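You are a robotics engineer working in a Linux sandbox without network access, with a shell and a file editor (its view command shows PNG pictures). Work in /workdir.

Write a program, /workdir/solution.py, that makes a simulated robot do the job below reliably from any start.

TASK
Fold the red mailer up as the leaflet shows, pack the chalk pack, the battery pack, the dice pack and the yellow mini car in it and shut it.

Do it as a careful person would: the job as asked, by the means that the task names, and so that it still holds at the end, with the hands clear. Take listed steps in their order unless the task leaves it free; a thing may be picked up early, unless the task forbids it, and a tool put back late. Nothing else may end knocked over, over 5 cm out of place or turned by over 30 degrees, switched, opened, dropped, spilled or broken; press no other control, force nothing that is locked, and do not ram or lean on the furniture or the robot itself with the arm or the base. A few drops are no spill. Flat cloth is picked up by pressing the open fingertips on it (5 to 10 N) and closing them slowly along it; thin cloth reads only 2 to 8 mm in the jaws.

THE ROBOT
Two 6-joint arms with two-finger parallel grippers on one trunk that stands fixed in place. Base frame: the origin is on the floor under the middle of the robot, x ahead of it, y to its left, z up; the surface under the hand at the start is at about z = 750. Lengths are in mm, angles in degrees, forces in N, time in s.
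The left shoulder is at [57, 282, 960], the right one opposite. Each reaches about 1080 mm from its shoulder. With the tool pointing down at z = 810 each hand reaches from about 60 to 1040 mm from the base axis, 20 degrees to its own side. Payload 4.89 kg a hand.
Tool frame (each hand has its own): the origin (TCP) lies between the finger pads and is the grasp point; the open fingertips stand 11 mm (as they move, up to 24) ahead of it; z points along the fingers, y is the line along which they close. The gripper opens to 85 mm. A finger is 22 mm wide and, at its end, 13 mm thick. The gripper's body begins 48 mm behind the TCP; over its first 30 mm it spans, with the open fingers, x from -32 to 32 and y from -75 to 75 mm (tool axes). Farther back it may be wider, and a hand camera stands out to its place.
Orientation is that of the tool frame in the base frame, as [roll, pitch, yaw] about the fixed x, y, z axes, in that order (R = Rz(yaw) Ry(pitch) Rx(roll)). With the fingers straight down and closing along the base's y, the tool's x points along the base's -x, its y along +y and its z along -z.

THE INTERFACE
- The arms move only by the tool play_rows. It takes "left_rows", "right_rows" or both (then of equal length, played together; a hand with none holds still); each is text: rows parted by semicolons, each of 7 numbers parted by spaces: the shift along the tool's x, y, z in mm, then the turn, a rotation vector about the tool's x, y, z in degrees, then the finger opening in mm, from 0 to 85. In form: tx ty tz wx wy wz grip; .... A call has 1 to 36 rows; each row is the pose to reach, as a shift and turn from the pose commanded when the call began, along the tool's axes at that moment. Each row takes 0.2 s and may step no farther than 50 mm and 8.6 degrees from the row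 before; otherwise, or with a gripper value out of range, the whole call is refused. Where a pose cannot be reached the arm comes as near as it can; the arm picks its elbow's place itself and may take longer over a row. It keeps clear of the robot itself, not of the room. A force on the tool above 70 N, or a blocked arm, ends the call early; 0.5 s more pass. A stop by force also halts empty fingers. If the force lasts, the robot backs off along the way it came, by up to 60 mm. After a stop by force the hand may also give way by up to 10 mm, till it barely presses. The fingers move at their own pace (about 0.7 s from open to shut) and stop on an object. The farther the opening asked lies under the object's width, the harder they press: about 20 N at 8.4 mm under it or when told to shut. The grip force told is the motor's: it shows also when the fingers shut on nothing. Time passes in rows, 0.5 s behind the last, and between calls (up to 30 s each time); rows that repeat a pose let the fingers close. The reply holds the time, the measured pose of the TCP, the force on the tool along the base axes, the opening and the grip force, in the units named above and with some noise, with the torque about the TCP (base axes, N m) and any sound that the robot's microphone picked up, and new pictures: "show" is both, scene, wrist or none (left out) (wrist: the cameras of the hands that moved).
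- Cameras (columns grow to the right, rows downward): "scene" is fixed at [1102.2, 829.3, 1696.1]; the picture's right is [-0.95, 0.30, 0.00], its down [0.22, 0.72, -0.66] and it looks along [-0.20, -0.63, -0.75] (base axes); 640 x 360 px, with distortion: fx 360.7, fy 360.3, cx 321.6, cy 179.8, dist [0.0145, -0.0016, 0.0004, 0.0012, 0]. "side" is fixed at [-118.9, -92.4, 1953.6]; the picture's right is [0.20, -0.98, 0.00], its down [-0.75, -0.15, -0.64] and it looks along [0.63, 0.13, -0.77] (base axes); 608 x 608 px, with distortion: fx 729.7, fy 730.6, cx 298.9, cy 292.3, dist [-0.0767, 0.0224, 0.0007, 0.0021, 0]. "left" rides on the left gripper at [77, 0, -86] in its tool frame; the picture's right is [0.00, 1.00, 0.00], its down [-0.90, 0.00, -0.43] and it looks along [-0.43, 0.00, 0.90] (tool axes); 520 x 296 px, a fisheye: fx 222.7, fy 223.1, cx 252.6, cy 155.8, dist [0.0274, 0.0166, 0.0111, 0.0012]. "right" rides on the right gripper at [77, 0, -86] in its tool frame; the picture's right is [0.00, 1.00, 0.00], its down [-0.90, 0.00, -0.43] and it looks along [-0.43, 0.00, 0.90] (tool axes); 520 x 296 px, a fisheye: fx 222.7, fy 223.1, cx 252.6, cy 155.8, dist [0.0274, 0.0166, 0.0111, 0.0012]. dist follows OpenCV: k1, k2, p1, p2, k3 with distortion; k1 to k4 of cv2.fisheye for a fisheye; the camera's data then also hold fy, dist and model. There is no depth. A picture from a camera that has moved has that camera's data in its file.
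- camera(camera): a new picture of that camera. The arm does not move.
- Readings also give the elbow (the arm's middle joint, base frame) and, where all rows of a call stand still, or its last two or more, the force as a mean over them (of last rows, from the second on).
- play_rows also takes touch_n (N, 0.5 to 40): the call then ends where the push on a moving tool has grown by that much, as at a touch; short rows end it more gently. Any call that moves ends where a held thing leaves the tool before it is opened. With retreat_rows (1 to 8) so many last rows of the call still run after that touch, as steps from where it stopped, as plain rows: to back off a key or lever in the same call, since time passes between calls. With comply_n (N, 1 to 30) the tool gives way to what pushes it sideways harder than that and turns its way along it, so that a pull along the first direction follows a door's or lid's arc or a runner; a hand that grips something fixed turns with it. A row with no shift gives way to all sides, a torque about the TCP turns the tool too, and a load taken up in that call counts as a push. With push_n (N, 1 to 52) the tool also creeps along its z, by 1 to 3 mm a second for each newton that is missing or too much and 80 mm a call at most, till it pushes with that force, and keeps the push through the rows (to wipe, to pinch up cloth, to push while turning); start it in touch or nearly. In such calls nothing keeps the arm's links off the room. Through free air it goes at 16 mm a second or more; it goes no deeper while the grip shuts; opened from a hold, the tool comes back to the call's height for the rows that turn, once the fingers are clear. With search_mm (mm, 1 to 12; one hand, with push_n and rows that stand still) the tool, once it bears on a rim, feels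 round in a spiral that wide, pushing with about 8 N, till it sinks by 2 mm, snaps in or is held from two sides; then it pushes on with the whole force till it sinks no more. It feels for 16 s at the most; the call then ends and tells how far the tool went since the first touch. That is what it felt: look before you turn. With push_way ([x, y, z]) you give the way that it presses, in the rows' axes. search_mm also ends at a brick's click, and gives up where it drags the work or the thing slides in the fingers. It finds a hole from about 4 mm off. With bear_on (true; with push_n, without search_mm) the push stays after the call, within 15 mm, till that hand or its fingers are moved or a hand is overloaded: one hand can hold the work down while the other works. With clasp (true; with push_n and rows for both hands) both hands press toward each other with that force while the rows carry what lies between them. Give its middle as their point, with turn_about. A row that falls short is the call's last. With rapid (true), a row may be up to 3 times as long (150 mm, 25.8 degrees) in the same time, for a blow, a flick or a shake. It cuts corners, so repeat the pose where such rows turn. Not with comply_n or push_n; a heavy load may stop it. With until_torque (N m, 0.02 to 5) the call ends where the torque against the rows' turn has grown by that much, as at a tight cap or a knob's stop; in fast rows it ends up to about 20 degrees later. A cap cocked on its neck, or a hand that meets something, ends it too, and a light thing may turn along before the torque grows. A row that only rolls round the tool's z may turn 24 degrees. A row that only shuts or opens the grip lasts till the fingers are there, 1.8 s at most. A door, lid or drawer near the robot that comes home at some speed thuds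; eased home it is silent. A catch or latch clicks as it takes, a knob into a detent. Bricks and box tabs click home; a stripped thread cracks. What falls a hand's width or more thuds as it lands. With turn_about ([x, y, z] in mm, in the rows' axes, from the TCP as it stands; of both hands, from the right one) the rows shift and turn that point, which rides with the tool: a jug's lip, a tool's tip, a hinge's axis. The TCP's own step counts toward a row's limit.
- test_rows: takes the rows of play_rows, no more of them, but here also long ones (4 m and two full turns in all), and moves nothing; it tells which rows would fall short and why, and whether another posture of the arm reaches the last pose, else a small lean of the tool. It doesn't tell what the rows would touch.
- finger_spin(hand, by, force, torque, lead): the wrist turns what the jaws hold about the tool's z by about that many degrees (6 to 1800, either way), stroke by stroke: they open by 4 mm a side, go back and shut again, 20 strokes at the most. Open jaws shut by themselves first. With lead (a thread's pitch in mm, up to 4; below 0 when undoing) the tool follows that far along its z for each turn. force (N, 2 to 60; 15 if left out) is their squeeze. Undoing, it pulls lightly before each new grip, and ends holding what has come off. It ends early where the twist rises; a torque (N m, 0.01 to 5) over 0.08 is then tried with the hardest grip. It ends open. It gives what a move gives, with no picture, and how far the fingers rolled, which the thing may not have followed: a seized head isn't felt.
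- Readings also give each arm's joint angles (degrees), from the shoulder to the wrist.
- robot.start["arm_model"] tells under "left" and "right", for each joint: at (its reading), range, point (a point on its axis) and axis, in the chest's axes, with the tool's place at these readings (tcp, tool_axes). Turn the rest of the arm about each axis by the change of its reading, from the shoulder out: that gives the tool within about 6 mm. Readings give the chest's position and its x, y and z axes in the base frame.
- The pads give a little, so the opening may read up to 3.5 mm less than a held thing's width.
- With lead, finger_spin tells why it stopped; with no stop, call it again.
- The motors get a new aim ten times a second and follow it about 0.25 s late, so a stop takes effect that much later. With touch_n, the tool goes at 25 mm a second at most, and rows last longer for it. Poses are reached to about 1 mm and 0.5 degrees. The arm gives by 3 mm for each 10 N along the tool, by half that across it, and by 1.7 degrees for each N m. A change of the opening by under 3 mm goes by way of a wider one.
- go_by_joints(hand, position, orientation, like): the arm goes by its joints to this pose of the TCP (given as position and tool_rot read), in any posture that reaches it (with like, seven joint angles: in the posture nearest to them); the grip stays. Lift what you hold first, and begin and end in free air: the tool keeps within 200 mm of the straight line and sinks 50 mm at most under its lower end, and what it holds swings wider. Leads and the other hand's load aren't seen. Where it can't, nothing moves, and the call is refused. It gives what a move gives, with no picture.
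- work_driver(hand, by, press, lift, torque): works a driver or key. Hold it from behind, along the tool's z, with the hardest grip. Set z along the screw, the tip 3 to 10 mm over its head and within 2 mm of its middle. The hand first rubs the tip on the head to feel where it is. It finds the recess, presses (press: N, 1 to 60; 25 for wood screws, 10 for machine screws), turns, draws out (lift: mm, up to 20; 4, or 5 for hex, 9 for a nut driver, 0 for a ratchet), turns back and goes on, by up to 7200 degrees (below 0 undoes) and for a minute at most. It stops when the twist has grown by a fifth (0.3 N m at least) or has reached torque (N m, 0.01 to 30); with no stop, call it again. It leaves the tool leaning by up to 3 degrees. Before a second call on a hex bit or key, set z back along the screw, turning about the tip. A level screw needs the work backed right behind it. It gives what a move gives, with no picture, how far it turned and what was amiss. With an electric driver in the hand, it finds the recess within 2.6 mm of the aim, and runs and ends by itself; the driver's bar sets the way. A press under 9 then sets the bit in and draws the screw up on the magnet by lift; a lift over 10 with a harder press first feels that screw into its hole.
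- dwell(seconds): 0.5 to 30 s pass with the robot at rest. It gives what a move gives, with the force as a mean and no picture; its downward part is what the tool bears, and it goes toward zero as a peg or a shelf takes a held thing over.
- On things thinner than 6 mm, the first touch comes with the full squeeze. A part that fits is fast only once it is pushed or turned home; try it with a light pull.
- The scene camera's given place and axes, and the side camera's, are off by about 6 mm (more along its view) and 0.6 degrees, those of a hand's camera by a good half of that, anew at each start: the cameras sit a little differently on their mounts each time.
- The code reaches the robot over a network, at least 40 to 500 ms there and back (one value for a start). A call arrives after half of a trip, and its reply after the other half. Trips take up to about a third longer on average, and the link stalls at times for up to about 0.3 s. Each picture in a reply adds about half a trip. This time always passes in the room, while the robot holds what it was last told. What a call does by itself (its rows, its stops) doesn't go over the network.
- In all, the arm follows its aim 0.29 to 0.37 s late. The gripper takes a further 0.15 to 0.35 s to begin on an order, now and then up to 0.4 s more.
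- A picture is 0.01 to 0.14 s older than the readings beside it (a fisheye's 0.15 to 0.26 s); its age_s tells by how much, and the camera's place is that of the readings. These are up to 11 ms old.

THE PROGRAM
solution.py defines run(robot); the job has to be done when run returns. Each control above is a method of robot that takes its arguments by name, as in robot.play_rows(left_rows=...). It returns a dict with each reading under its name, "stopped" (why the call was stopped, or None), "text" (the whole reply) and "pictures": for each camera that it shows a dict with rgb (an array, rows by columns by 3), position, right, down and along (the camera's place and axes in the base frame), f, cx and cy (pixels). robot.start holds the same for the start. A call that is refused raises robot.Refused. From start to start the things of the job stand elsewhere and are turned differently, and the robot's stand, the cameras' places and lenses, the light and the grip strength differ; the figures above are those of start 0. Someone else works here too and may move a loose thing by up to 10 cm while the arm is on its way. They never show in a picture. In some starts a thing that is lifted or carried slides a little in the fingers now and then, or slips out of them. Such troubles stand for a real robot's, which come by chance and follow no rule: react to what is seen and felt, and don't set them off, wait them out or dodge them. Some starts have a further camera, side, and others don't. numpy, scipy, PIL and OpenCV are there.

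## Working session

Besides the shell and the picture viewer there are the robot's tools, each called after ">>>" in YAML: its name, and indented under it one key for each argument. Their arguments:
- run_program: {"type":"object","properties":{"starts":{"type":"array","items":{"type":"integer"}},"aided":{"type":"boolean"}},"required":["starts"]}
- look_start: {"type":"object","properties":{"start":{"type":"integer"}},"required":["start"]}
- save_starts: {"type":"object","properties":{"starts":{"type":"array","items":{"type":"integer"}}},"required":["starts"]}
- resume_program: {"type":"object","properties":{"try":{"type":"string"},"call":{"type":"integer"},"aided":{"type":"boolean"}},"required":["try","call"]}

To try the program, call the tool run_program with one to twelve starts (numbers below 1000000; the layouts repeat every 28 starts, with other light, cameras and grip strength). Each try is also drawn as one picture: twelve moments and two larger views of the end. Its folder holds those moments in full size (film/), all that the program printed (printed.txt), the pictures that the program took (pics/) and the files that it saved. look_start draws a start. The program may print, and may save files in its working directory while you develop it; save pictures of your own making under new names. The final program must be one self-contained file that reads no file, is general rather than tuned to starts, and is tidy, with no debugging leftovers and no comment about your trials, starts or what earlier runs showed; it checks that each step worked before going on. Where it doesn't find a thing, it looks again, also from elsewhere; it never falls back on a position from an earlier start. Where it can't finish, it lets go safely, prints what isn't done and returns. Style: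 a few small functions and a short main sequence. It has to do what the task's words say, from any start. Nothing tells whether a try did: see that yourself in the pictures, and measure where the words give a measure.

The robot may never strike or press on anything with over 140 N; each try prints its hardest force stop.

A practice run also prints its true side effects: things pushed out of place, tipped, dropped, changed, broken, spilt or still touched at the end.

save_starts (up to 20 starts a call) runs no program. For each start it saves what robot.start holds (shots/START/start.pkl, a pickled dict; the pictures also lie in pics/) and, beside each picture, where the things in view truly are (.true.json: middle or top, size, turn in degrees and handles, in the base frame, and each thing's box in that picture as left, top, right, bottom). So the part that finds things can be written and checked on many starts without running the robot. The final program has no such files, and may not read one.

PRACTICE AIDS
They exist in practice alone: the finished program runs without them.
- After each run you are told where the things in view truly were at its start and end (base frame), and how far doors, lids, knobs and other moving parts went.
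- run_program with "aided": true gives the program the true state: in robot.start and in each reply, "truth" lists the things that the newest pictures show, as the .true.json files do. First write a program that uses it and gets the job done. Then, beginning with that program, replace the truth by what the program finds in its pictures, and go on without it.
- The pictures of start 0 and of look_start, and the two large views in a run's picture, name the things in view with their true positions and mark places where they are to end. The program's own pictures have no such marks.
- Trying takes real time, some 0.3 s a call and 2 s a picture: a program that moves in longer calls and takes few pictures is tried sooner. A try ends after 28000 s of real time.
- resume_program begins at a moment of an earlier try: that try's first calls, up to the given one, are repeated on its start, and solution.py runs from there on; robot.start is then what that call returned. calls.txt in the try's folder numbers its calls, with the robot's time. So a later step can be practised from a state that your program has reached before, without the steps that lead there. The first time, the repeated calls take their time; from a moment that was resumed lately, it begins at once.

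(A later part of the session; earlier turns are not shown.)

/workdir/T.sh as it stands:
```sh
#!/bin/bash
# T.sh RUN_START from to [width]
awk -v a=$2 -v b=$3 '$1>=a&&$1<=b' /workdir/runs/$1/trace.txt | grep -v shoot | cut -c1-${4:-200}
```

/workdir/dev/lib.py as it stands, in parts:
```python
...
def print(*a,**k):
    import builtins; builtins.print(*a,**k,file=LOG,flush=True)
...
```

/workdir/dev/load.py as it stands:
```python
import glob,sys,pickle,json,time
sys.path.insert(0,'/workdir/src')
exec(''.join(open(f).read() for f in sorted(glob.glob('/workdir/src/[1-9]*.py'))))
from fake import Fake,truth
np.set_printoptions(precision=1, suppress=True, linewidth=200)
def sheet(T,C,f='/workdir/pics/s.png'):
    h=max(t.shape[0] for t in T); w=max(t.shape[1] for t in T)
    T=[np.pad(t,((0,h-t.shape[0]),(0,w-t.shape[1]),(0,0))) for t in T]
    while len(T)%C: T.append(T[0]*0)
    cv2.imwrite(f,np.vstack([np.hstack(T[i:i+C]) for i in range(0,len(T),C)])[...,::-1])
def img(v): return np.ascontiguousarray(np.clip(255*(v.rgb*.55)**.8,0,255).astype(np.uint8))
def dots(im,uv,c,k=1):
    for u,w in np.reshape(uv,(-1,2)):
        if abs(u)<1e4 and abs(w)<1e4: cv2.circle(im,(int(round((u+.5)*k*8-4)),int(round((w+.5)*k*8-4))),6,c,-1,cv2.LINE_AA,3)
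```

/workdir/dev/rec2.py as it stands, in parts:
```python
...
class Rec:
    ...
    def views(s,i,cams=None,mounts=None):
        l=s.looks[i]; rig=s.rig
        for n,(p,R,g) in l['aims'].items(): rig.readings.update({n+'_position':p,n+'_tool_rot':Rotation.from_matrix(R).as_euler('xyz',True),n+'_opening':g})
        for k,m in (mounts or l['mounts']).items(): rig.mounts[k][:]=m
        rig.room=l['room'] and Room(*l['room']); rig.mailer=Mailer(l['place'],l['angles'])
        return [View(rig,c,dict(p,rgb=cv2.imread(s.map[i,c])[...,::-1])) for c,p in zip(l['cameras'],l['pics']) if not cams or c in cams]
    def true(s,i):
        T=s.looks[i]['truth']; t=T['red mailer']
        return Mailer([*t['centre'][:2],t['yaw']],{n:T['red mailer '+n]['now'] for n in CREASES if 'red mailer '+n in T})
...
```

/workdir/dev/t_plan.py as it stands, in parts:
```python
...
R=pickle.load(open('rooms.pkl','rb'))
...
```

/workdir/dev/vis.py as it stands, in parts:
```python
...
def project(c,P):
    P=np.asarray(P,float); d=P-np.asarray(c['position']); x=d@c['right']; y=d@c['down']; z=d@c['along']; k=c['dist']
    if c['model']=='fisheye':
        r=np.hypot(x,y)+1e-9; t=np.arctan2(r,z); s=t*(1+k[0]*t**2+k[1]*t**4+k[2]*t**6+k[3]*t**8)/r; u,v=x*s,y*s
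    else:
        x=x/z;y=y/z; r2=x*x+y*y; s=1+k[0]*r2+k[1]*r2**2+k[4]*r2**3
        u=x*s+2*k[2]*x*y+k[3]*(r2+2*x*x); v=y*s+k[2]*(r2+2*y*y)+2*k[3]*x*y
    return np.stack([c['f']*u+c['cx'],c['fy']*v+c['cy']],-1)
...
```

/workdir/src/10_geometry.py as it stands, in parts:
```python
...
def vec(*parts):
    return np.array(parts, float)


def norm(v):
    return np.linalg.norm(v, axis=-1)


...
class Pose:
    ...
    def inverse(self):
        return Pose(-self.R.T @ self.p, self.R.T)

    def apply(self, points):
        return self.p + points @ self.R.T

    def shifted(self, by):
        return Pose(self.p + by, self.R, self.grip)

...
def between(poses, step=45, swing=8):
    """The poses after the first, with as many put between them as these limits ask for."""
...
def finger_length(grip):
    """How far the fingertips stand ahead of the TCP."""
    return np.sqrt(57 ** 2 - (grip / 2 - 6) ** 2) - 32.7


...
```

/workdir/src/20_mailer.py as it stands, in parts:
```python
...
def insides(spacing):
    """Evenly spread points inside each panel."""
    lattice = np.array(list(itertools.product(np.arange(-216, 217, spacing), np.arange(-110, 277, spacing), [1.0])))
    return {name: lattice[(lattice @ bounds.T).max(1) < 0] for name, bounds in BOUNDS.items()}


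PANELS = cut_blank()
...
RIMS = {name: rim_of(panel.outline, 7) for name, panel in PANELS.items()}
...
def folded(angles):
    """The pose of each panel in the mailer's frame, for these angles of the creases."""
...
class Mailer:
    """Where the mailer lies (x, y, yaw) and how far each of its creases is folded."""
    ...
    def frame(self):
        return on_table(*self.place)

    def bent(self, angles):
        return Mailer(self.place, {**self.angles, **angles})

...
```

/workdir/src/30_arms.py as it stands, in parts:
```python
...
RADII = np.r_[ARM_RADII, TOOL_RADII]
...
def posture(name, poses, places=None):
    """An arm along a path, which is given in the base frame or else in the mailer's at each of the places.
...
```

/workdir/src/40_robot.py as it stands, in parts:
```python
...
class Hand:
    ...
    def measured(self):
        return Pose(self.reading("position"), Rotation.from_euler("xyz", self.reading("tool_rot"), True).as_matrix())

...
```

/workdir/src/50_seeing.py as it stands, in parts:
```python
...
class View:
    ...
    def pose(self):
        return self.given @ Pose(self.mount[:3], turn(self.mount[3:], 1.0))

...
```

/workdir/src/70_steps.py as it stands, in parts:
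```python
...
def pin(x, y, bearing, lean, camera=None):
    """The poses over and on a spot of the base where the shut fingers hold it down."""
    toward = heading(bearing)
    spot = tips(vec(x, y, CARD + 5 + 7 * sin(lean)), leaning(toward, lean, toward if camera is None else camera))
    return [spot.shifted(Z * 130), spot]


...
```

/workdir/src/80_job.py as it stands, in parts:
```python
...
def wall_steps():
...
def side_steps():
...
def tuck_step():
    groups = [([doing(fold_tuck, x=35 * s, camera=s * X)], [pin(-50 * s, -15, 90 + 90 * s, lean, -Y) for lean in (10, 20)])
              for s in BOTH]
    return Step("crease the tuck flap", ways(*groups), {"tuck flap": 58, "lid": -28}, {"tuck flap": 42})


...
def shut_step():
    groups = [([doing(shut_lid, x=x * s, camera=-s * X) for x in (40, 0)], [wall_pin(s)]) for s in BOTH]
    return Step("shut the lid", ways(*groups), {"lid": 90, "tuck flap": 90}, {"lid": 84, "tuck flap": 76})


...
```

```bash
cd /workdir/dev; export OMP_NUM_THREADS=1; cat > t_v.py <<'E'
from rec2 import *
r=Rec('051_start28'); T=[]
for i in (48,51):
    vs=r.views(i); m=r.true(i)
    for v in vs:
        if v.camera=='scene' or (v.camera=='left')==(i==48):
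            pass
    v=vs[0]; im=img(v); c=v.project(m.frame.apply(vec(0,60,200))).astype(int); k=4
    im=cv2.resize(im,None,fx=k,fy=k,interpolation=cv2.INTER_CUBIC)
    n='right' if i==48 else 'left'
    b=posture(n,[r.rig.hands[n].measured()]).balls[0,0]
    for p,rad in zip(b,RADII):
        u=v.project(p); rr=rad*v.lens['f']/norm(p-v.pose.p)
        cv2.circle(im,tuple(int(x) for x in (u+.5)*k),int(rr*k),(0,255,0),1)
    T.append(im[max(0,c[1]*k-330):c[1]*k+330,max(0,c[0]*k-380):c[0]*k+380])
sheet(T,2)
E
python3 t_v.py
```

```text
(no output)
```

View /workdir/pics/s.png

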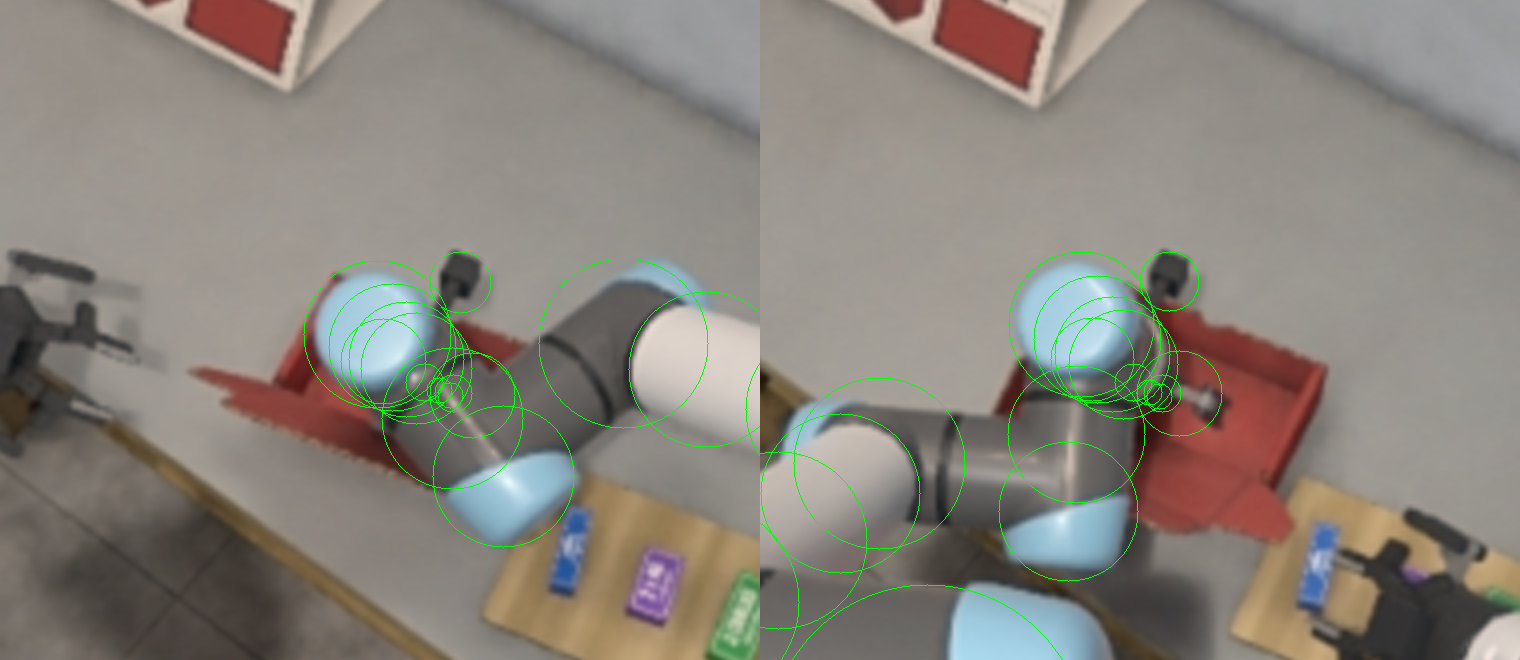

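```bash
cd /workdir; ./T.sh 051_start28 643 657 170; echo; ./T.sh 051_start28 684 698 170; echo; ./T.sh 051_start51 617 630 170; echo;  ./T.sh 051_start28 998 1019 170 | grep -v snap
```

```text
643 1319 attempt:1584 L [159.4 95.4 326.1] F[-0.5 -0.5 -0.3] g85.2 *R [-53.5 44.9 185.6] F[ 0.1 -1.8 0.4] g25.7 
644 1322 attempt:1584 L [159.4 95.4 326.1] F[ 0. -0.6 0.4] g85.2 *R [-50.2 -14.8 140. ] F[-0.1 0. -0.2] g0.0 
649 1330 attempt:1587 L [159.3 95.2 326.1] F[-0.7 0.4 1. ] g85.2 *R [-50.5 -13.6 10.3] F[0. 0.1 1.7] g0.0 
650 1331 attempt:1588 L [159.3 95.2 326.1] F[-0.4 0.4 0.4] g85.2 *R [-50.5 -13.6 10.3] F[0.3 0.6 0.4] g0.0 
651 1333 attempt:1589 L [159.8 96.3 327. ] F[-0.4 -0.1 0.7] g85.2 *R [-50.6 -14. 2.7] F[ 2.4 13.8 41.7] g0.0 
652 1338 fold_tuck:1439 *L [ 34.4 165.2 224.9] F[ 0.3 -0.4 -0.3] g40.3 R [-50.7 -14.4 2.7] F[ 2.4 12.4 41.7] g0.0 
657 1343 attempt:1595 L [ 41.3 169.8 224. ] F[ 0.4 -0.6 -0.7] g40.3 *R [-35. -11.3 11.9] F[-0. 1. 0.3] g0.0 

684 1421 attempt:1584 *L [ 46.1 41. 179.9] F[ 0.9 -0.1 -0.1] g23.4 R [-166. 97.2 325.5] F[-0.1 -0. 0.4] g85.0 
685 1424 attempt:1584 *L [ 48. -14.8 139.8] F[0.6 0.4 0.2] g0.0 R [-166.1 97.1 325.5] F[-0.9 0.1 0.1] g85.0 
690 1432 attempt:1587 *L [ 50.3 -16. 10.3] F[ 0.3 -0.4 -0.2] g0.0 R [-166.6 97.3 325.5] F[-0.2 0.9 -0.2] g85.0 
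691 1433 attempt:1588 *L [ 50.2 -15.9 10.3] F[-0.5 0.1 -0.9] g0.0 R [-166.7 97.3 325.5] F[-0.4 -0.2 0.8] g85.0 
692 1436 attempt:1589 *L [ 50.5 -16.3 2.9] F[-3. 14.1 39.9] g0.0 R [-167.5 98.8 326.3] F[ 0.4 -0.4 0.9] g85.0 
693 1440 fold_tuck:1439 L [ 50.5 -16.7 2.8] F[-4. 13.5 41.7] g0.0 *R [-35.2 161.1 226.6] F[ 0.1 -0.3 0.4] g40.5 
698 1447 attempt:1595 *L [ 35.5 -10.1 12.4] F[ 0.2 -0. 0.3] g0.0 R [-42.6 167. 225.8] F[0.1 0. 0.3] g40.5 

617 1399 attempt:1584 L [ 0.6 207.7 326.2] F[-0.1 -0.3 -0.5] g85.1 *R [-50.4 -15.1 139.7] F[ 0. -0.4 0. ] g0.0 
622 1409 attempt:1587 L [ 0.3 207.9 326.2] F[-0.9 0.5 0.8] g85.1 *R [-48.9 -15.1 11.2] F[ 1. -0.6 0.3] g0.0 
623 1410 attempt:1588 L [ 0.3 207.9 326.2] F[0. 0. 0.2] g85.1 *R [-48.9 -15.2 11.3] F[ 0. -0.7 -0.9] g0.0 
624 1412 attempt:1589 L [ -0.2 208.5 326.5] F[ 0.6 -0. -0.4] g85.1 *R [-48.6 -15.2 3. ] F[-5. 5.1 39.7] g0.0 
625 1418 fold_tuck:1439 *L [ 35.5 135.6 239.1] F[ 0.1 0.3 -0.3] g40.3 R [-48.5 -15.4 3. ] F[-3.9 4.9 40.4] g0.0 
630 1425 attempt:1595 L [ 44.8 141.2 238. ] F[ 0.5 -0.5 -0.4] g40.3 *R [-36.3 -11.8 8.2] F[-0.3 -1.3 -1.2] g0.0 

998 2004 attempt:1584 *L [ 97.3 65.2 240.6] F[0.1 0.5 1. ] g49.6 R [-156.2 114.9 326.5] F[ 0.6 -0.5 0.3] g85.2 
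999 2008 attempt:1584 *L [135.4 -3.8 115.5] F[0.5 0.1 0. ] g37.1 R [-156.3 114.8 326.5] F[ 0.1 0.8 -0.7] g85.2 
1004 2014 attempt:1587 *L [113.1 -5.9 51.3] F[-0.2 0.5 -0.8] g37.1 R [-156.6 114.7 326.5] F[0.3 1. 0.6] g85.2 
1005 2014 attempt:1588 *L [113.1 -5.9 51.6] F[-0.9 0.5 -0.3] g37.1 R [-156.6 114.7 326.5] F[ 0. 0. -0.1] g85.2 
1006 2017 attempt:1589 *L [115. -6.1 42.7] F[-0. 4.2 38.9] g44.6 R [-157.1 116. 327.4] F[0.2 0.1 1.1] g85.2 
1007 2021 shut_lid:1544 L [114.8 -6.4 42.5] F[ 0.1 7.9 40.2] g44.6 *R [ 0.1 86.4 204.8] F[ 0.2 -0.5 -0.2] g85.2 
1012 2027 shut_lid:1547 L [115.1 -6.2 42.6] F[-0.2 5.4 39.9] g45.2 *R [ -0.5 87.8 134.4] F[ 1.5 -0.6 1.4] g85.2 
1013 2031 shut_lid:1548 L [113. -9.3 42.7] F[ -3.2 -11.6 37.7] g44.7 *R [ -0.6 -55.3 140.1] F[-9.6 24.1 50.6] g85.7 
1014 2034 shut_lid:1549 L [113.5 -9.2 42.4] F[-3.3 -6.5 39.9] g45.2 *R [ -0.5 -42. 137. ] F[-6.6 7.4 35. ] g67.2 
1019 2038 shut_lid:1555 L [113.7 -9.2 42.3] F[-1.9 -5.3 39.7] g45.2 *R [ -3.1 -18.6 104.3] F[-10. 1.8 21.4] g61.4 
```

```bash
cd /workdir; ./T.sh 051_start29 28 46 175 | sed 's/stopped in//'; echo; ./T.sh 051_start35 30 120 150 | grep "nip\|attempt:1589" | grep -v "nip:1269\|nip:1272\|nip:1273\|nip:1284" | cut -c1-130 | head -44
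```

```text
28 72 attempt:1584 L [ 29.3 -140.4 323.8] F[ 0.7 -0.7 0.2] g85.3 *R [ 41. 9.9 140. ] F[-0.2 -0.1 0.3] g0.0 
33 80 attempt:1587 L [ 29.2 -140.2 323.7] F[-0.4 -0.2 0.8] g85.3 *R [40.9 9.3 11.1] F[-0.1 0. 1.1] g0.0 
34 82 attempt:1588 L [ 29.2 -140.2 323.7] F[0.4 0.1 0. ] g85.3 *R [40.9 9.5 11.3] F[ 0.6 -0.2 0.2] g0.0 
35 84 attempt:1589 L [ 30.3 -140.7 324.2] F[0.4 0.4 0.1] g85.3 *R [40.3 9.5 7.7] F[12.3 -3.7 41.4] g0.0 
36 89 nip:1269 *L [-40.1 -80.2 77.9] F[0.4 0.2 0.2] g85.3 R [40. 9.5 7.8] F[10.4 -3.5 41.4] g0.0 
41 93 nip:1272 *L [-39.4 -79.6 14.3] F[ 0.1 -0. -0.6] g85.3 R [40. 9.6 7.7] F[10.3 -4. 41.6] g0.0 
42 94 nip:1273 *L [-40.4 -80.5 6.8] F[ 0.1 0.6 -0.1] g85.3 R [40. 9.6 7.7] F[12. -3.6 41.2] g0.0 
43 96 nip:1274 *L [-40.3 -80.1 -0.2] F[ 2. -1.1 5.1] g85.8 R [39.9 9.5 7.8] F[ 9.3 -4.2 40.3] g0.0 
44 98 nip:1275 *L [-40.9 -72.3 -1.4] F[-0.5 -1.5 3.1] g86.9 R [40.1 9.8 7.7] F[ 7.2 -3. 39. ] g0.0 
45 99 nip:1278 *L [-42.1 -70.3 -1.1] F[ 0.8 -0. 3.7] g86.9 R [39.2 11.2 8.4] F[1.8 1.1 3.8] g0.0  row 2 (right hand): the force on the tool passed its limit at 70 N 
46 103 back_out:508 *L [-41.5 -72. 167.2] F[ 0.4 0.3 -0.1] g85.0 R [38.8 11. 8.4] F[0.3 0.8 3.4] g0.0 

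32 71 attempt:1589 L [ 24.8 -152.5 327.1] F[-0.3 -0.1 -0.4] g85.3 *R [40.2 12.7 6.9] F[11. -5.5 39.7] g0.1 
40 83 nip:1274 *L [-40.9 -79.3 1.4] F[ 0.7 -1.1 4.9] g85.3 R [40. 12.8 6.9] F[ 8.7 -5. 40. ] g0.1 
41 85 nip:1275 *L [-40.5 -77.9 1.1] F[0.6 1. 5. ] g85.3 R [39.9 12.9 6.9] F[ 8.8 -5.2 40.4] g0.1 
42 86 nip:1278 *L [-40.6 -73.8 1.4] F[-0.2 -5.1 7.4] g85.5 R [39.8 12.8 6.9] F[ 8.8 -4.2 39.1] g0.1 
43 87 nip:1278 *L [-41.1 -72.1 1.1] F[ 0.3 -12.2 6.5] g85.5 R [39.5 13.3 6.8] F[ 8.3 -3.4 39.3] g0.1 
44 88 nip:1278 *L [-41.3 -71.3 1. ] F[ -0.1 -14. 9.5] g85.5 R [39.5 13.5 6.8] F[ 8. -2. 38.6] g0.1 
45 90 nip:1282 *L [-40.9 -56.6 36.3] F[ 0.2 -0.1 -0.3] g85.2 R [39.6 13.9 6.9] F[ 7.6 -2.8 39.1] g0.1 
53 98 nip:1274 *L [-39.5 -77.3 1. ] F[-0.9 0.2 3.3] g85.2 R [39.7 13. 6.9] F[ 7. -2.1 38.9] g0.1 
54 100 nip:1275 *L [-39.8 -71.6 0.9] F[ 0.1 -2.1 4.2] g86.1 R [39.6 13.1 6.9] F[ 7.3 -2.1 39.3] g0.1 
55 102 nip:1278 *L [-40.8 -69.6 1. ] F[ 0.3 -1.2 4.5] g85.7 R [39.4 14.3 7.5] F[ 2.3 -0.8 3.9] g0.1 stopped in row 2 (right hand):
74 137 attempt:1589 L [ 25.1 -149.1 328. ] F[ 0. -0.4 0.1] g85.2 *R [39.8 11. 7. ] F[10.8 -5. 39.1] g0.0 
82 149 nip:1274 *L [-40.2 -78.7 1.5] F[ 0.2 -0.7 3.3] g85.2 R [39.7 11. 7. ] F[ 8.3 -4.3 38.7] g0.0 
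83 150 nip:1275 *L [-40.2 -72.7 1.1] F[-0.5 1.1 2.7] g85.2 R [39.7 11. 7. ] F[ 8.9 -3.7 38.8] g0.0 
84 152 nip:1278 *L [-40.9 -70.6 1.3] F[ -0.8 -13.3 6.9] g85.3 R [39.4 12.1 7. ] F[10.1 -1.6 39.4] g0.0 
85 154 nip:1282 *L [-40.5 -56.6 36.3] F[-0.1 0. 0.2] g85.2 R [39.1 12.6 7. ] F[ 9.1 0.5 40.2] g0.0 
93 162 nip:1274 *L [-40.4 -78.4 0.9] F[0.6 0.5 5. ] g85.5 R [39.5 11.6 7. ] F[ 8.9 0.2 39.7] g0.0 
94 164 nip:1275 *L [-40.2 -71.4 1.2] F[ 0.3 -1.3 3. ] g85.5 R [39.4 11.7 7. ] F[ 7.1 0.4 39.2] g0.0 
95 165 nip:1278 *L [-41.5 -69.3 0.9] F[ 0.1 -15.4 6.8] g86.1 R [39.2 12.2 6.8] F[ 6.9 0.7 39.3] g0.0 
96 167 nip:1282 *L [-40.3 -54.9 35.8] F[ 0.6 -0.3 -0.5] g85.4 R [38.9 12.8 6.9] F[ 5.6 1.2 38.8] g0.0 
104 176 nip:1274 *L [-39.8 -78.1 1.5] F[ 1.3 -0.8 4.2] g85.4 R [39.9 10.2 7. ] F[ 4.9 1.6 38.3] g0.0 
105 177 nip:1275 *L [-39.9 -72.6 1.8] F[-0.6 -0. 2.5] g85.4 R [39.9 10.2 7. ] F[ 4.5 1.3 39.1] g0.0 
106 178 nip:1278 *L [-40.5 -72. 1.2] F[ -2.5 -15. 5.4] g85.5 R [39.8 10.4 7. ] F[ 4.7 0.9 38.9] g0.0 
107 181 nip:1282 *L [-40.1 -58.9 35.8] F[-1.2 -9.8 1.1] g85.5 R [39.8 11.1 6.9] F[ 3.6 3.6 38.9] g0.0 
```

```bash
cd /workdir; grep -n "ROLL" -A8 runs/051_start31/log.txt | grep -v "nip\|scoop\|attempt" | head -24 | cut -c1-190; echo; awk '$3 ~ /roll_side/' runs/051_start31/trace.txt | head -24 | sed 's/ stopped in//' | cut -c1-190
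```

```text
40:ROLL THE LEFT SIDE WALL way 0 left c271 t548
44- roll_side #38 c304 [ 785. 231. -104.] sh0.90 2s low=47 liw=11 ERR [-1. 1. 0.4] TRUE low=46 liw=9
45- roll_side #39 c309 [ 786. 231. -103.] sh0.80 0s ERR [-0.5 0.9 0.6] TRUE 
46-   heard: click, click
47- survey #40 c327 [ 786. 230. -104.] sh0.91 2s low=88 lwt=95 liw=88 ERR [0.1 0.5 0.4] TRUE low=90 lwt=87 liw=92
48:ROLL THE RIGHT SIDE WALL way 1 right c327 t637
52- roll_side #44 c359 [ 787. 230. -104.] sh0.86 2s row=47 riw=10 ERR [-0.9 -0.6 0.1] TRUE row=46 riw=8
53- roll_side #45 c364 [ 788. 230. -104.] sh0.80 1s ERR [-0.3 -0.5 0. ] TRUE 
54- survey #46 c382 [ 788. 230. -104.] sh0.83 2s row=52 rwt=86 riw=87 ERR [-0.5 -0.8 0.2] TRUE row=51 rwt=48 riw=65
55:ROLL THE RIGHT SIDE WALL way 3 right c382 t729
57- roll_side #48 c395 [ 789. 231. -104.] sh0.75 0s ERR [-0.5 -0.5 0.1] TRUE rwt=48 riw=65
58- survey #49 c413 [ 789. 231. -104.] sh0.88 3s row=53 rwt=31 riw=84 ERR [-0.5 -0.2 0. ] TRUE row=51 rwt=45 riw=65
59:ROLL THE RIGHT SIDE WALL way 5 right c413 t790
61- roll_side #51 c426 [ 789. 231. -104.] sh0.80 1s ERR [ 0.1 -1.1 0.2] TRUE rwt=45 riw=65
62- survey #52 c444 [ 790. 231. -104.] sh0.87 2s row=53 rwt=36 riw=81 ERR [ 0.8 -0.8 0.2] TRUE row=51 rwt=47 riw=64
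63-MOVE c444 t851
64- slide #53 c450 [ 790. 232. -104.] sh0.86 0s ERR [ 1.2 -0.4 0.2] TRUE rwt=47 riw=64
65-  to [709.8  71.2  56.2]
66- survey #54 c464 [711. 72. 56.] sh0.77 2s row=52 rwt=73 riw=85 ERR [0.7 0.2 0.1] TRUE row=51 rwt=47 riw=64
67:ROLL THE RIGHT SIDE WALL way 4 left c464 t908
69- roll_side #56 c479 [711. 73. 56.] sh0.58 0s ERR [0.1 0.5 0.2] TRUE rwt=47 riw=64
70- survey #57 c501 [712. 73. 56.] sh0.83 2s row=53 rwt=73 riw=85 ERR [0.3 1. 0.3] TRUE row=52 rwt=48 riw=64
71:ROLL THE RIGHT SIDE WALL way 2 left c501 t980
73- roll_side #59 c515 [713. 73. 56.] sh0.59 1s ERR [ 0.6 0.8 -0.6] TRUE rwt=48 riw=64

305 604 roll_side:1386 *L [-227. -0.5 89.5] F[ 0.1 1.3 -0.6] g35.1 R [ 54.9 -10.2 4. ] F[ 3.9 -4. 40.1] g0.0 
310 608 roll_side:1388 *L [-124.9 -0.2 80.7] F[-1.2 0.1 1. ] g35.1 R [ 54.7 -10.9 4. ] F[ 4.4 -3.2 40.8] g0.0 
311 612 roll_side:1389 *L [-87.9 -0.5 4.9] F[1.4 0.2 0.1] g35.7 R [ 54.7 -10.8 4. ] F[ 4.6 -4.6 40.2] g0.0 
312 616 roll_side:1394 *L [-99.9 -1. 7.6] F[ 2. -0.3 -5.3] g9.4 R [ 54.5 -10.7 4. ] F[ 3.2 -3. 41.9] g0.0 
313 618 roll_side:1395 *L [-100.8 -0.7 7.6] F[-0.1 -0.6 0.4] g22.0 R [ 54.5 -10.6 4. ] F[ 3.1 -3.7 39.8] g0.0 
314 619 roll_side:1396 *L [-98.8 -1.2 75.9] F[ 0. -0.5 0.5] g22.0 R [ 54.5 -10.6 4.1] F[ 3. -2.8 39.5] g0.0 
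315 621 roll_side:1397 *L [-98.6 -0.8 76.2] F[ 0.4 -0.3 -0.1] g0.0 R [ 54.4 -10.6 4. ] F[ 3.2 -2.9 39.5] g0.0 
316 622 roll_side:1398 *L [-100.1 0.5 67.2] F[ 0.2 0. -0.2] g0.0 R [ 54.4 -10.6 4. ] F[ 3.6 -3.7 39.5] g0.0 
317 624 roll_side:1399 *L [-99.8 0.8 61.7] F[ 3.2 -7.1 24.3] g0.0 R [ 54.4 -10.5 4.1] F[ 1.8 -1.4 37.8] g0.0 heard: click, click
318 626 roll_side:1400 *L [-99. -0.2 74.8] F[-0.7 0.2 -0.7] g0.0 R [ 54.4 -10.5 4.1] F[ 2.3 -2.8 39.5] g0.0 
319 627 roll_side:1401 *L [-115.4 -0.8 114.6] F[-0.4 0.1 -0.9] g0.0 R [ 54.4 -10.5 4.1] F[ 3.1 -3.4 40.5] g0.0 
360 693 roll_side:1386 L [-56.2 -10.8 3.9] F[-0.2 -6.7 40. ] g0.1 *R [227.3 0.7 91.5] F[-0.4 -0.7 0.2] g35.5 
365 698 roll_side:1388 L [-56. -11.2 3.9] F[ 0.9 -6. 40.4] g0.1 *R [125.5 0.3 77.8] F[ 0.7 -0.1 0. ] g35.5 
366 702 roll_side:1389 L [-56. -11.1 3.9] F[-0.1 -4.3 39.4] g0.1 *R [88. -0.3 4.5] F[-0.8 1.1 1.1] g35.5 
367 706 roll_side:1394 L [-56.1 -10.9 3.9] F[ 1.4 -4.6 39. ] g0.1 *R [99.7 0.1 6.9] F[-0.1 -1.4 -2.9] g9.2 
368 708 roll_side:1395 L [-56.1 -10.9 3.9] F[ 0.8 -4.1 39.5] g0.1 *R [99.5 0.2 5.7] F[-0.1 0.2 0.3] g22.1 
369 709 roll_side:1396 L [-56.1 -10.8 3.9] F[ 0.1 -4.2 39.2] g0.1 *R [98.8 -0.5 76.5] F[0.1 0. 0.3] g22.1 
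370 711 roll_side:1397 L [-56.1 -10.7 3.9] F[-0.1 -3.1 39.6] g0.1 *R [99. -0.3 76.4] F[-0.7 -0.1 -0.1] g0.1 
371 712 roll_side:1398 L [-56.1 -10.7 3.9] F[-0.6 -3.7 39.2] g0.1 *R [99.5 -0.4 66.3] F[-0. -0.6 1. ] g0.1 
372 714 roll_side:1399 L [-56.1 -10.7 3.9] F[-1.3 -1.9 37.9] g0.1 *R [99.1 0.2 63. ] F[ 2.3 -1.5 23.8] g0.1 
373 715 roll_side:1400 L [-56.1 -10.7 3.9] F[-0.5 -2.6 39.2] g0.1 *R [99.2 0.8 74. ] F[-0.1 0.3 -0.5] g0.1 
374 716 roll_side:1401 L [-56.1 -10.7 3.9] F[ 0.5 -4.4 39.1] g0.1 *R [116.8 1.1 114.4] F[0.6 0.1 1. ] g0.1 
391 753 roll_side:1386 L [-53.3 -13.5 2.7] F[ 2.6 -10.9 39.5] g0.1 *R [221.1 -0.3 98.4] F[ 0.2 -0. 0.2] g34.8 
396 757 roll_side:1388 L [-53.4 -13.1 2.4] F[ 3.4 -10.1 38.8] g0.1 *R [124. -0.4 80.7] F[ 0.7 -0.1 0.2] g34.8 
```

```bash
cd /workdir; ./T.sh 051_start51 668 692 330 | sed 's/ stopped in//' | cut -c1-330; tail -3 runs/051_start51/printed.txt; grep "^ROLL\|survey\|^FOLD THE FRONT\|MOVE" runs/051_start31/log.txt | head -14 | cut -c1-150
```

```text
671 1513 go_to_first:1015 L [ -1.8 207.2 326.5] F[-0.3 -0.1 -0.5] g85.2 *R [-101.6 47.1 360.3] F[-0. -0.8 0.2] g85.0 
672 1517 pick_up:1472 *L [-367.1 202.3 101.2] F[ 0.2 0.8 -0.2] g56.8 R [-101.6 47.1 360.5] F[0.4 0.1 0.1] g85.0 
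675 1521 pick_up:1479 *L [-366.7 199.5 42.4] F[ 0.6 -0.3 -0.7] g54.5 R [-101.4 47.2 360.4] F[-0.1 0.5 0.1] g85.0 
676 1524 pick_up:1480 *L [-367. 199.1 8.8] F[-0.6 0.3 0.4] g54.5 R [-101.5 47.1 360.3] F[-0.1 0.1 0. ] g85.0 
677 1527 pick_up:1484 *L [-367.3 200.4 12.4] F[ 0. -0.3 0.4] g33.2 R [-101.4 47.2 360.3] F[-1. -0.2 0. ] g85.0 
678 1528 pick_up:1486 *L [-367.5 199.6 107.3] F[ 0.1 -0.2 -1.2] g33.2 R [-101.4 47.3 360.3] F[-0.3 0.5 -0.2] g85.0 
679 1536 put_in:1505 *L [-122.7 226.5 109.2] F[-0.1 0.7 -0.2] g33.2 R [-101.5 47.1 360.4] F[-0.7 0.8 -0.1] g85.0 
680 1540 put_in:1505 *L [-23.7 63. 111.2] F[-0.4 0.9 -0.2] g33.2 R [-101.6 47. 360.3] F[-1.2 0.7 -0.4] g85.0 left hand out of reach, approached as far as the arm can: row 15 (row 15: the arm would meet the other arm; short by 21.0 mm and 0.0 degrees)
681 1541 put_in:1505 *L [-23.5 63.2 111.1] F[-1.2 0.5 -0.6] g33.2 R [-101.4 47.2 360.3] F[0.7 0.1 1.1] g85.0 left hand out of reach, approached as far as the arm can: row 1 (row 1: the arm would meet the other arm; short by 30.0 mm and 0.0 degrees)
682 1542 put_back:1492 *L [-23.9 63.3 171.2] F[-0.7 -0.2 -0.5] g33.2 R [-101.5 47.1 360.4] F[ 0.6 -0.2 -0.2] g85.0 
683 1545 put_back:1493 *L [-58.8 149.6 158.2] F[-0.7 0.5 -0.7] g33.2 R [-101.6 47. 360.4] F[ 0.2 -0.2 -0.6] g85.0 left hand out of reach, approached as far as the arm can: row 8 (row 8: the arm would meet the other arm; short by 5.0 mm and 3.0 degrees)
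684 1546 put_back:1493 *L [-58.6 149.5 158. ] F[-0.7 -0.4 -0.2] g33.2 R [-101.6 47. 360.4] F[0.5 0.4 0.6] g85.0 left hand out of reach, approached as far as the arm can: row 1 (row 1: the arm would meet the other arm; short by 11.0 mm and 6.0 degrees)
685 1547 put_back:1493 *L [-58.6 149.5 158. ] F[ 0. 0.2 -0.7] g33.2 R [-101.5 47. 360.4] F[-0.3 0.5 0.4] g85.0 left hand out of reach, approached as far as the arm can: row 1 (row 1: the arm would meet the other arm; short by 15.0 mm and 8.0 degrees)
686 1549 put_back:1493 *L [-19.4 169.6 146.2] F[ 0.2 -0.6 -0.8] g33.2 R [-101.5 47. 360.3] F[-0.7 0.8 -0.7] g85.0 
687 1555 go_to_first:1015 *L [ -5.7 197.7 288.7] F[-0.4 0.6 -0.7] g70.6 R [-101.5 47. 360.4] F[-0.4 0.2 0.2] g85.0 heard: thud, thud
688 1557 go_to_first:1015 *L [ -4.1 208. 325.7] F[-0.2 -0.2 0.2] g84.8 R [-101.5 47. 360.4] F[-0.8 0. -0.6] g85.0 
689 1560 go_to_first:1015 L [ -4.2 208. 325.7] F[-0.7 0.2 -0.2] g84.8 *R [-175. 60.1 326.3] F[ 0.2 -0.2 -0.7] g85.0 
crease the tuck flap: the mailer has moved
pack the chalk pack: the left hand fell short
Giving up, as the chalk pack is not to be found.  Not done: pack the chalk pack; pack the battery pack; pack the dice pack; pack the yellow mini car; shut the lid.
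 survey #10 c63 [758. 68. -38.] sh0.97 2s fw=45 ERR [-1. -0.3 -0.5] TRUE fw=46
MOVE c63 t129
 survey #12 c79 [778. 108. -37.] sh0.97 1s ERR [-0.2 0.7 -0.3] TRUE 
 survey #14 c95 [799. 48. -18.] sh0.97 1s ERR [-0.4 0.3 0.4] TRUE 
 survey #19 c142 [800. 47. -17.] sh0.88 3s bw=94 l=-19 rbe=-41 lbe=-44 ERR [-0.2 2. 0.2] TRUE bw=94 l=-17 rbe=-42 lbe=-42
FOLD THE FRONT WALL way 3 right c142 t284
 survey #21 c156 [803. 48. -15.] sh0.93 2s fw=45 ERR [-0.2 -0.2 0.3] TRUE fw=45
FOLD THE FRONT WALL way 1 right c156 t309
 survey #24 c181 [803. 49. -14.] sh0.93 2s fw=94 rfe=-37 lfe=-41 ERR [-0.5 -0.2 -0.3] TRUE fw=94 bw=86 rfe=-38 lfe=-38
MOVE c181 t368
 survey #26 c201 [ 783. 229. -104.] sh0.97 0s ERR [ 0.5 0. -0.1] TRUE bw=83
 survey #30 c236 [ 785. 230. -104.] sh0.90 2s rfe=88 rbe=84 fw=87 bw=86 ERR [-0.3 -0.3 0.3] TRUE fw=86 bw=87 rfe=91 rbe=85
 survey #34 c271 [ 785. 230. -104.] sh0.88 2s lfe=88 lbe=85 fw=84 bw=85 ERR [-0. 1.3 0.2] TRUE fw=83 bw=86 lfe=88 lbe=86
ROLL THE LEFT SIDE WALL way 0 left c271 t548
```

```bash
cd /workdir/dev; export OMP_NUM_THREADS=1; cat > t_pins.py <<'E'
from t_plan import *
DENSE={n:np.vstack([insides(4)[n],RIMS[n][0]]) for n in PANELS}
def body_gap(pose,m,skip=('base',)):
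    best=(1e9,'')
    for n,P in folded(m.angles).items():
        if n in skip: continue
        q=pose.inverse().apply(P.apply(DENSE[n]+Z*.5)); d=finger_length(pose.grip)-q[:,2]
        g=pose.grip/2
        hy=np.interp(d,(0,4,37,51,72,110,125),(7+g,13+g,13+g,31+g*.6,66,66,40)); hx=np.interp(d,(0,37,51,72,110,125),(11,11,19,32,32,38))
        gap=np.max([abs(q[:,1])-hy,abs(q[:,0])-hx,-d,d-300],0)*.85
        cam=norm(q-(77,0,-90))-24
        for k,v in(('body',gap),('cam',cam)):
            if v.min()<best[0]: best=(v.min(),f'{k}:{n} d{d[v.argmin()]:.0f}')
    return best
if __name__=='__main__':
  steps=[*wall_steps(),*side_steps(),tuck_step(),shut_step()]
  m=Mailer()
  for i,s in enumerate(steps):
    seen=[]
    for k,w in enumerate(s.ways):
        if any(w.pin is p for p in seen): continue
        seen.append(w.pin); p=w.pin[-1].shifted(-Z*4)
        shapes=[m,m.bent(s.result)]
        if i in(2,3,4,5,6): shapes.append(m.bent({'back wall':95,'lid':-15}))
        g=[min(body_gap(q,x) for q in [p]+between(w.pin,20)) for x in shapes]
        if i and i not in(4,6): print(i,k,p.p.round(),(-p.R[:,2]).round(2)*100,' | '.join('%.0f %s'%x for x in g))
    m=m.bent(s.result)
E
python3 t_pins.py
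```

```text
1 0 [ 30. -46.  26.] [  0. -67.  74.] -4 body:front wall d71 | -4 body:front wall d71
1 2 [-20. -46.  26.] [  0. -67.  74.] -4 body:front wall d71 | -4 body:front wall d71
1 8 [-30. -46.  26.] [  0. -67.  74.] -4 body:front wall d71 | -4 body:front wall d71
1 10 [ 20. -46.  26.] [  0. -67.  74.] -4 body:front wall d71 | -4 body:front wall d71
2 0 [-58.  22.  29.] [-34.   0.  94.] 6 body:left lid wing d75 | 6 body:left lid wing d75 | -1 body:left lid wing d75
2 2 [-62.  22.  28.] [-50.   0.  87.] 5 body:left lid wing d71 | 5 body:left lid wing d71 | -1 body:left lid wing d71
2 4 [-55.  22.  29.] [-21.   0.  98.] 6 body:left lid wing d71 | 6 body:left lid wing d71 | -1 body:left lid wing d71
2 6 [58. 22. 29.] [34.  0. 94.] 6 body:right lid wing d72 | 6 body:right lid wing d72 | -1 body:right lid wing d72
2 8 [62. 22. 28.] [50.  0. 87.] 5 body:right lid wing d71 | 5 body:right lid wing d71 | -1 body:right lid wing d71
2 10 [55. 22. 29.] [21.  0. 98.] 6 body:right lid wing d71 | 6 body:right lid wing d71 | -1 body:right lid wing d71
3 0 [-59. -13.  29.] [-17.   0.  98.] 0 body:front wall d60 | 0 body:front wall d60 | 0 body:front wall d60
3 2 [-56. -13.  28.] [ -5.   0. 100.] 3 body:front wall d57 | 5 body:front wall d57 | 1 body:lid d72
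3 4 [-59. -17.  29.] [-19. -16.  97.] -14 body:front wall d64 | -13 body:front wall d64 | -14 body:front wall d64
5 0 [ 59. -13.  29.] [17.  0. 98.] 0 body:front wall d60 | 0 body:front wall d60 | 0 body:front wall d60
5 2 [ 56. -13.  28.] [  5.   0. 100.] 5 body:front wall d57 | 5 body:front wall d57 | 1 body:lid d72
5 4 [ 59. -17.  29.] [ 19. -16.  97.] -13 body:front wall d64 | -13 body:front wall d64 | -13 body:front wall d64
7 0 [-18.  -4.  29.] [ 0. 41. 91.] -4 body:tuck flap d237 | -4 body:tuck flap d237
8 0 [18. -4. 29.] [ 0. 41. 91.] -4 body:tuck flap d237 | -4 body:tuck flap d237
9 0 [-54. -15.  29.] [-17.   0.  98.] -13 body:left wall top d63 | -13 body:left wall top d63
9 2 [-58. -15.  29.] [-34.   0.  94.] -25 body:left wall top d70 | -25 body:left wall top d70
9 4 [ 54. -15.  29.] [17.  0. 98.] -13 body:right wall top d63 | -13 body:right wall top d63
9 6 [ 58. -15.  29.] [34.  0. 94.] -25 body:right wall top d70 | -25 body:right wall top d70
10 0 [130.  -5.  63.] [74.  0. 67.] -2 body:right outer wall d2 | -2 body:right outer wall d2
10 4 [-130.   -5.   63.] [-74.  -0.  67.] -2 body:left outer wall d2 | -2 body:left outer wall d2
```

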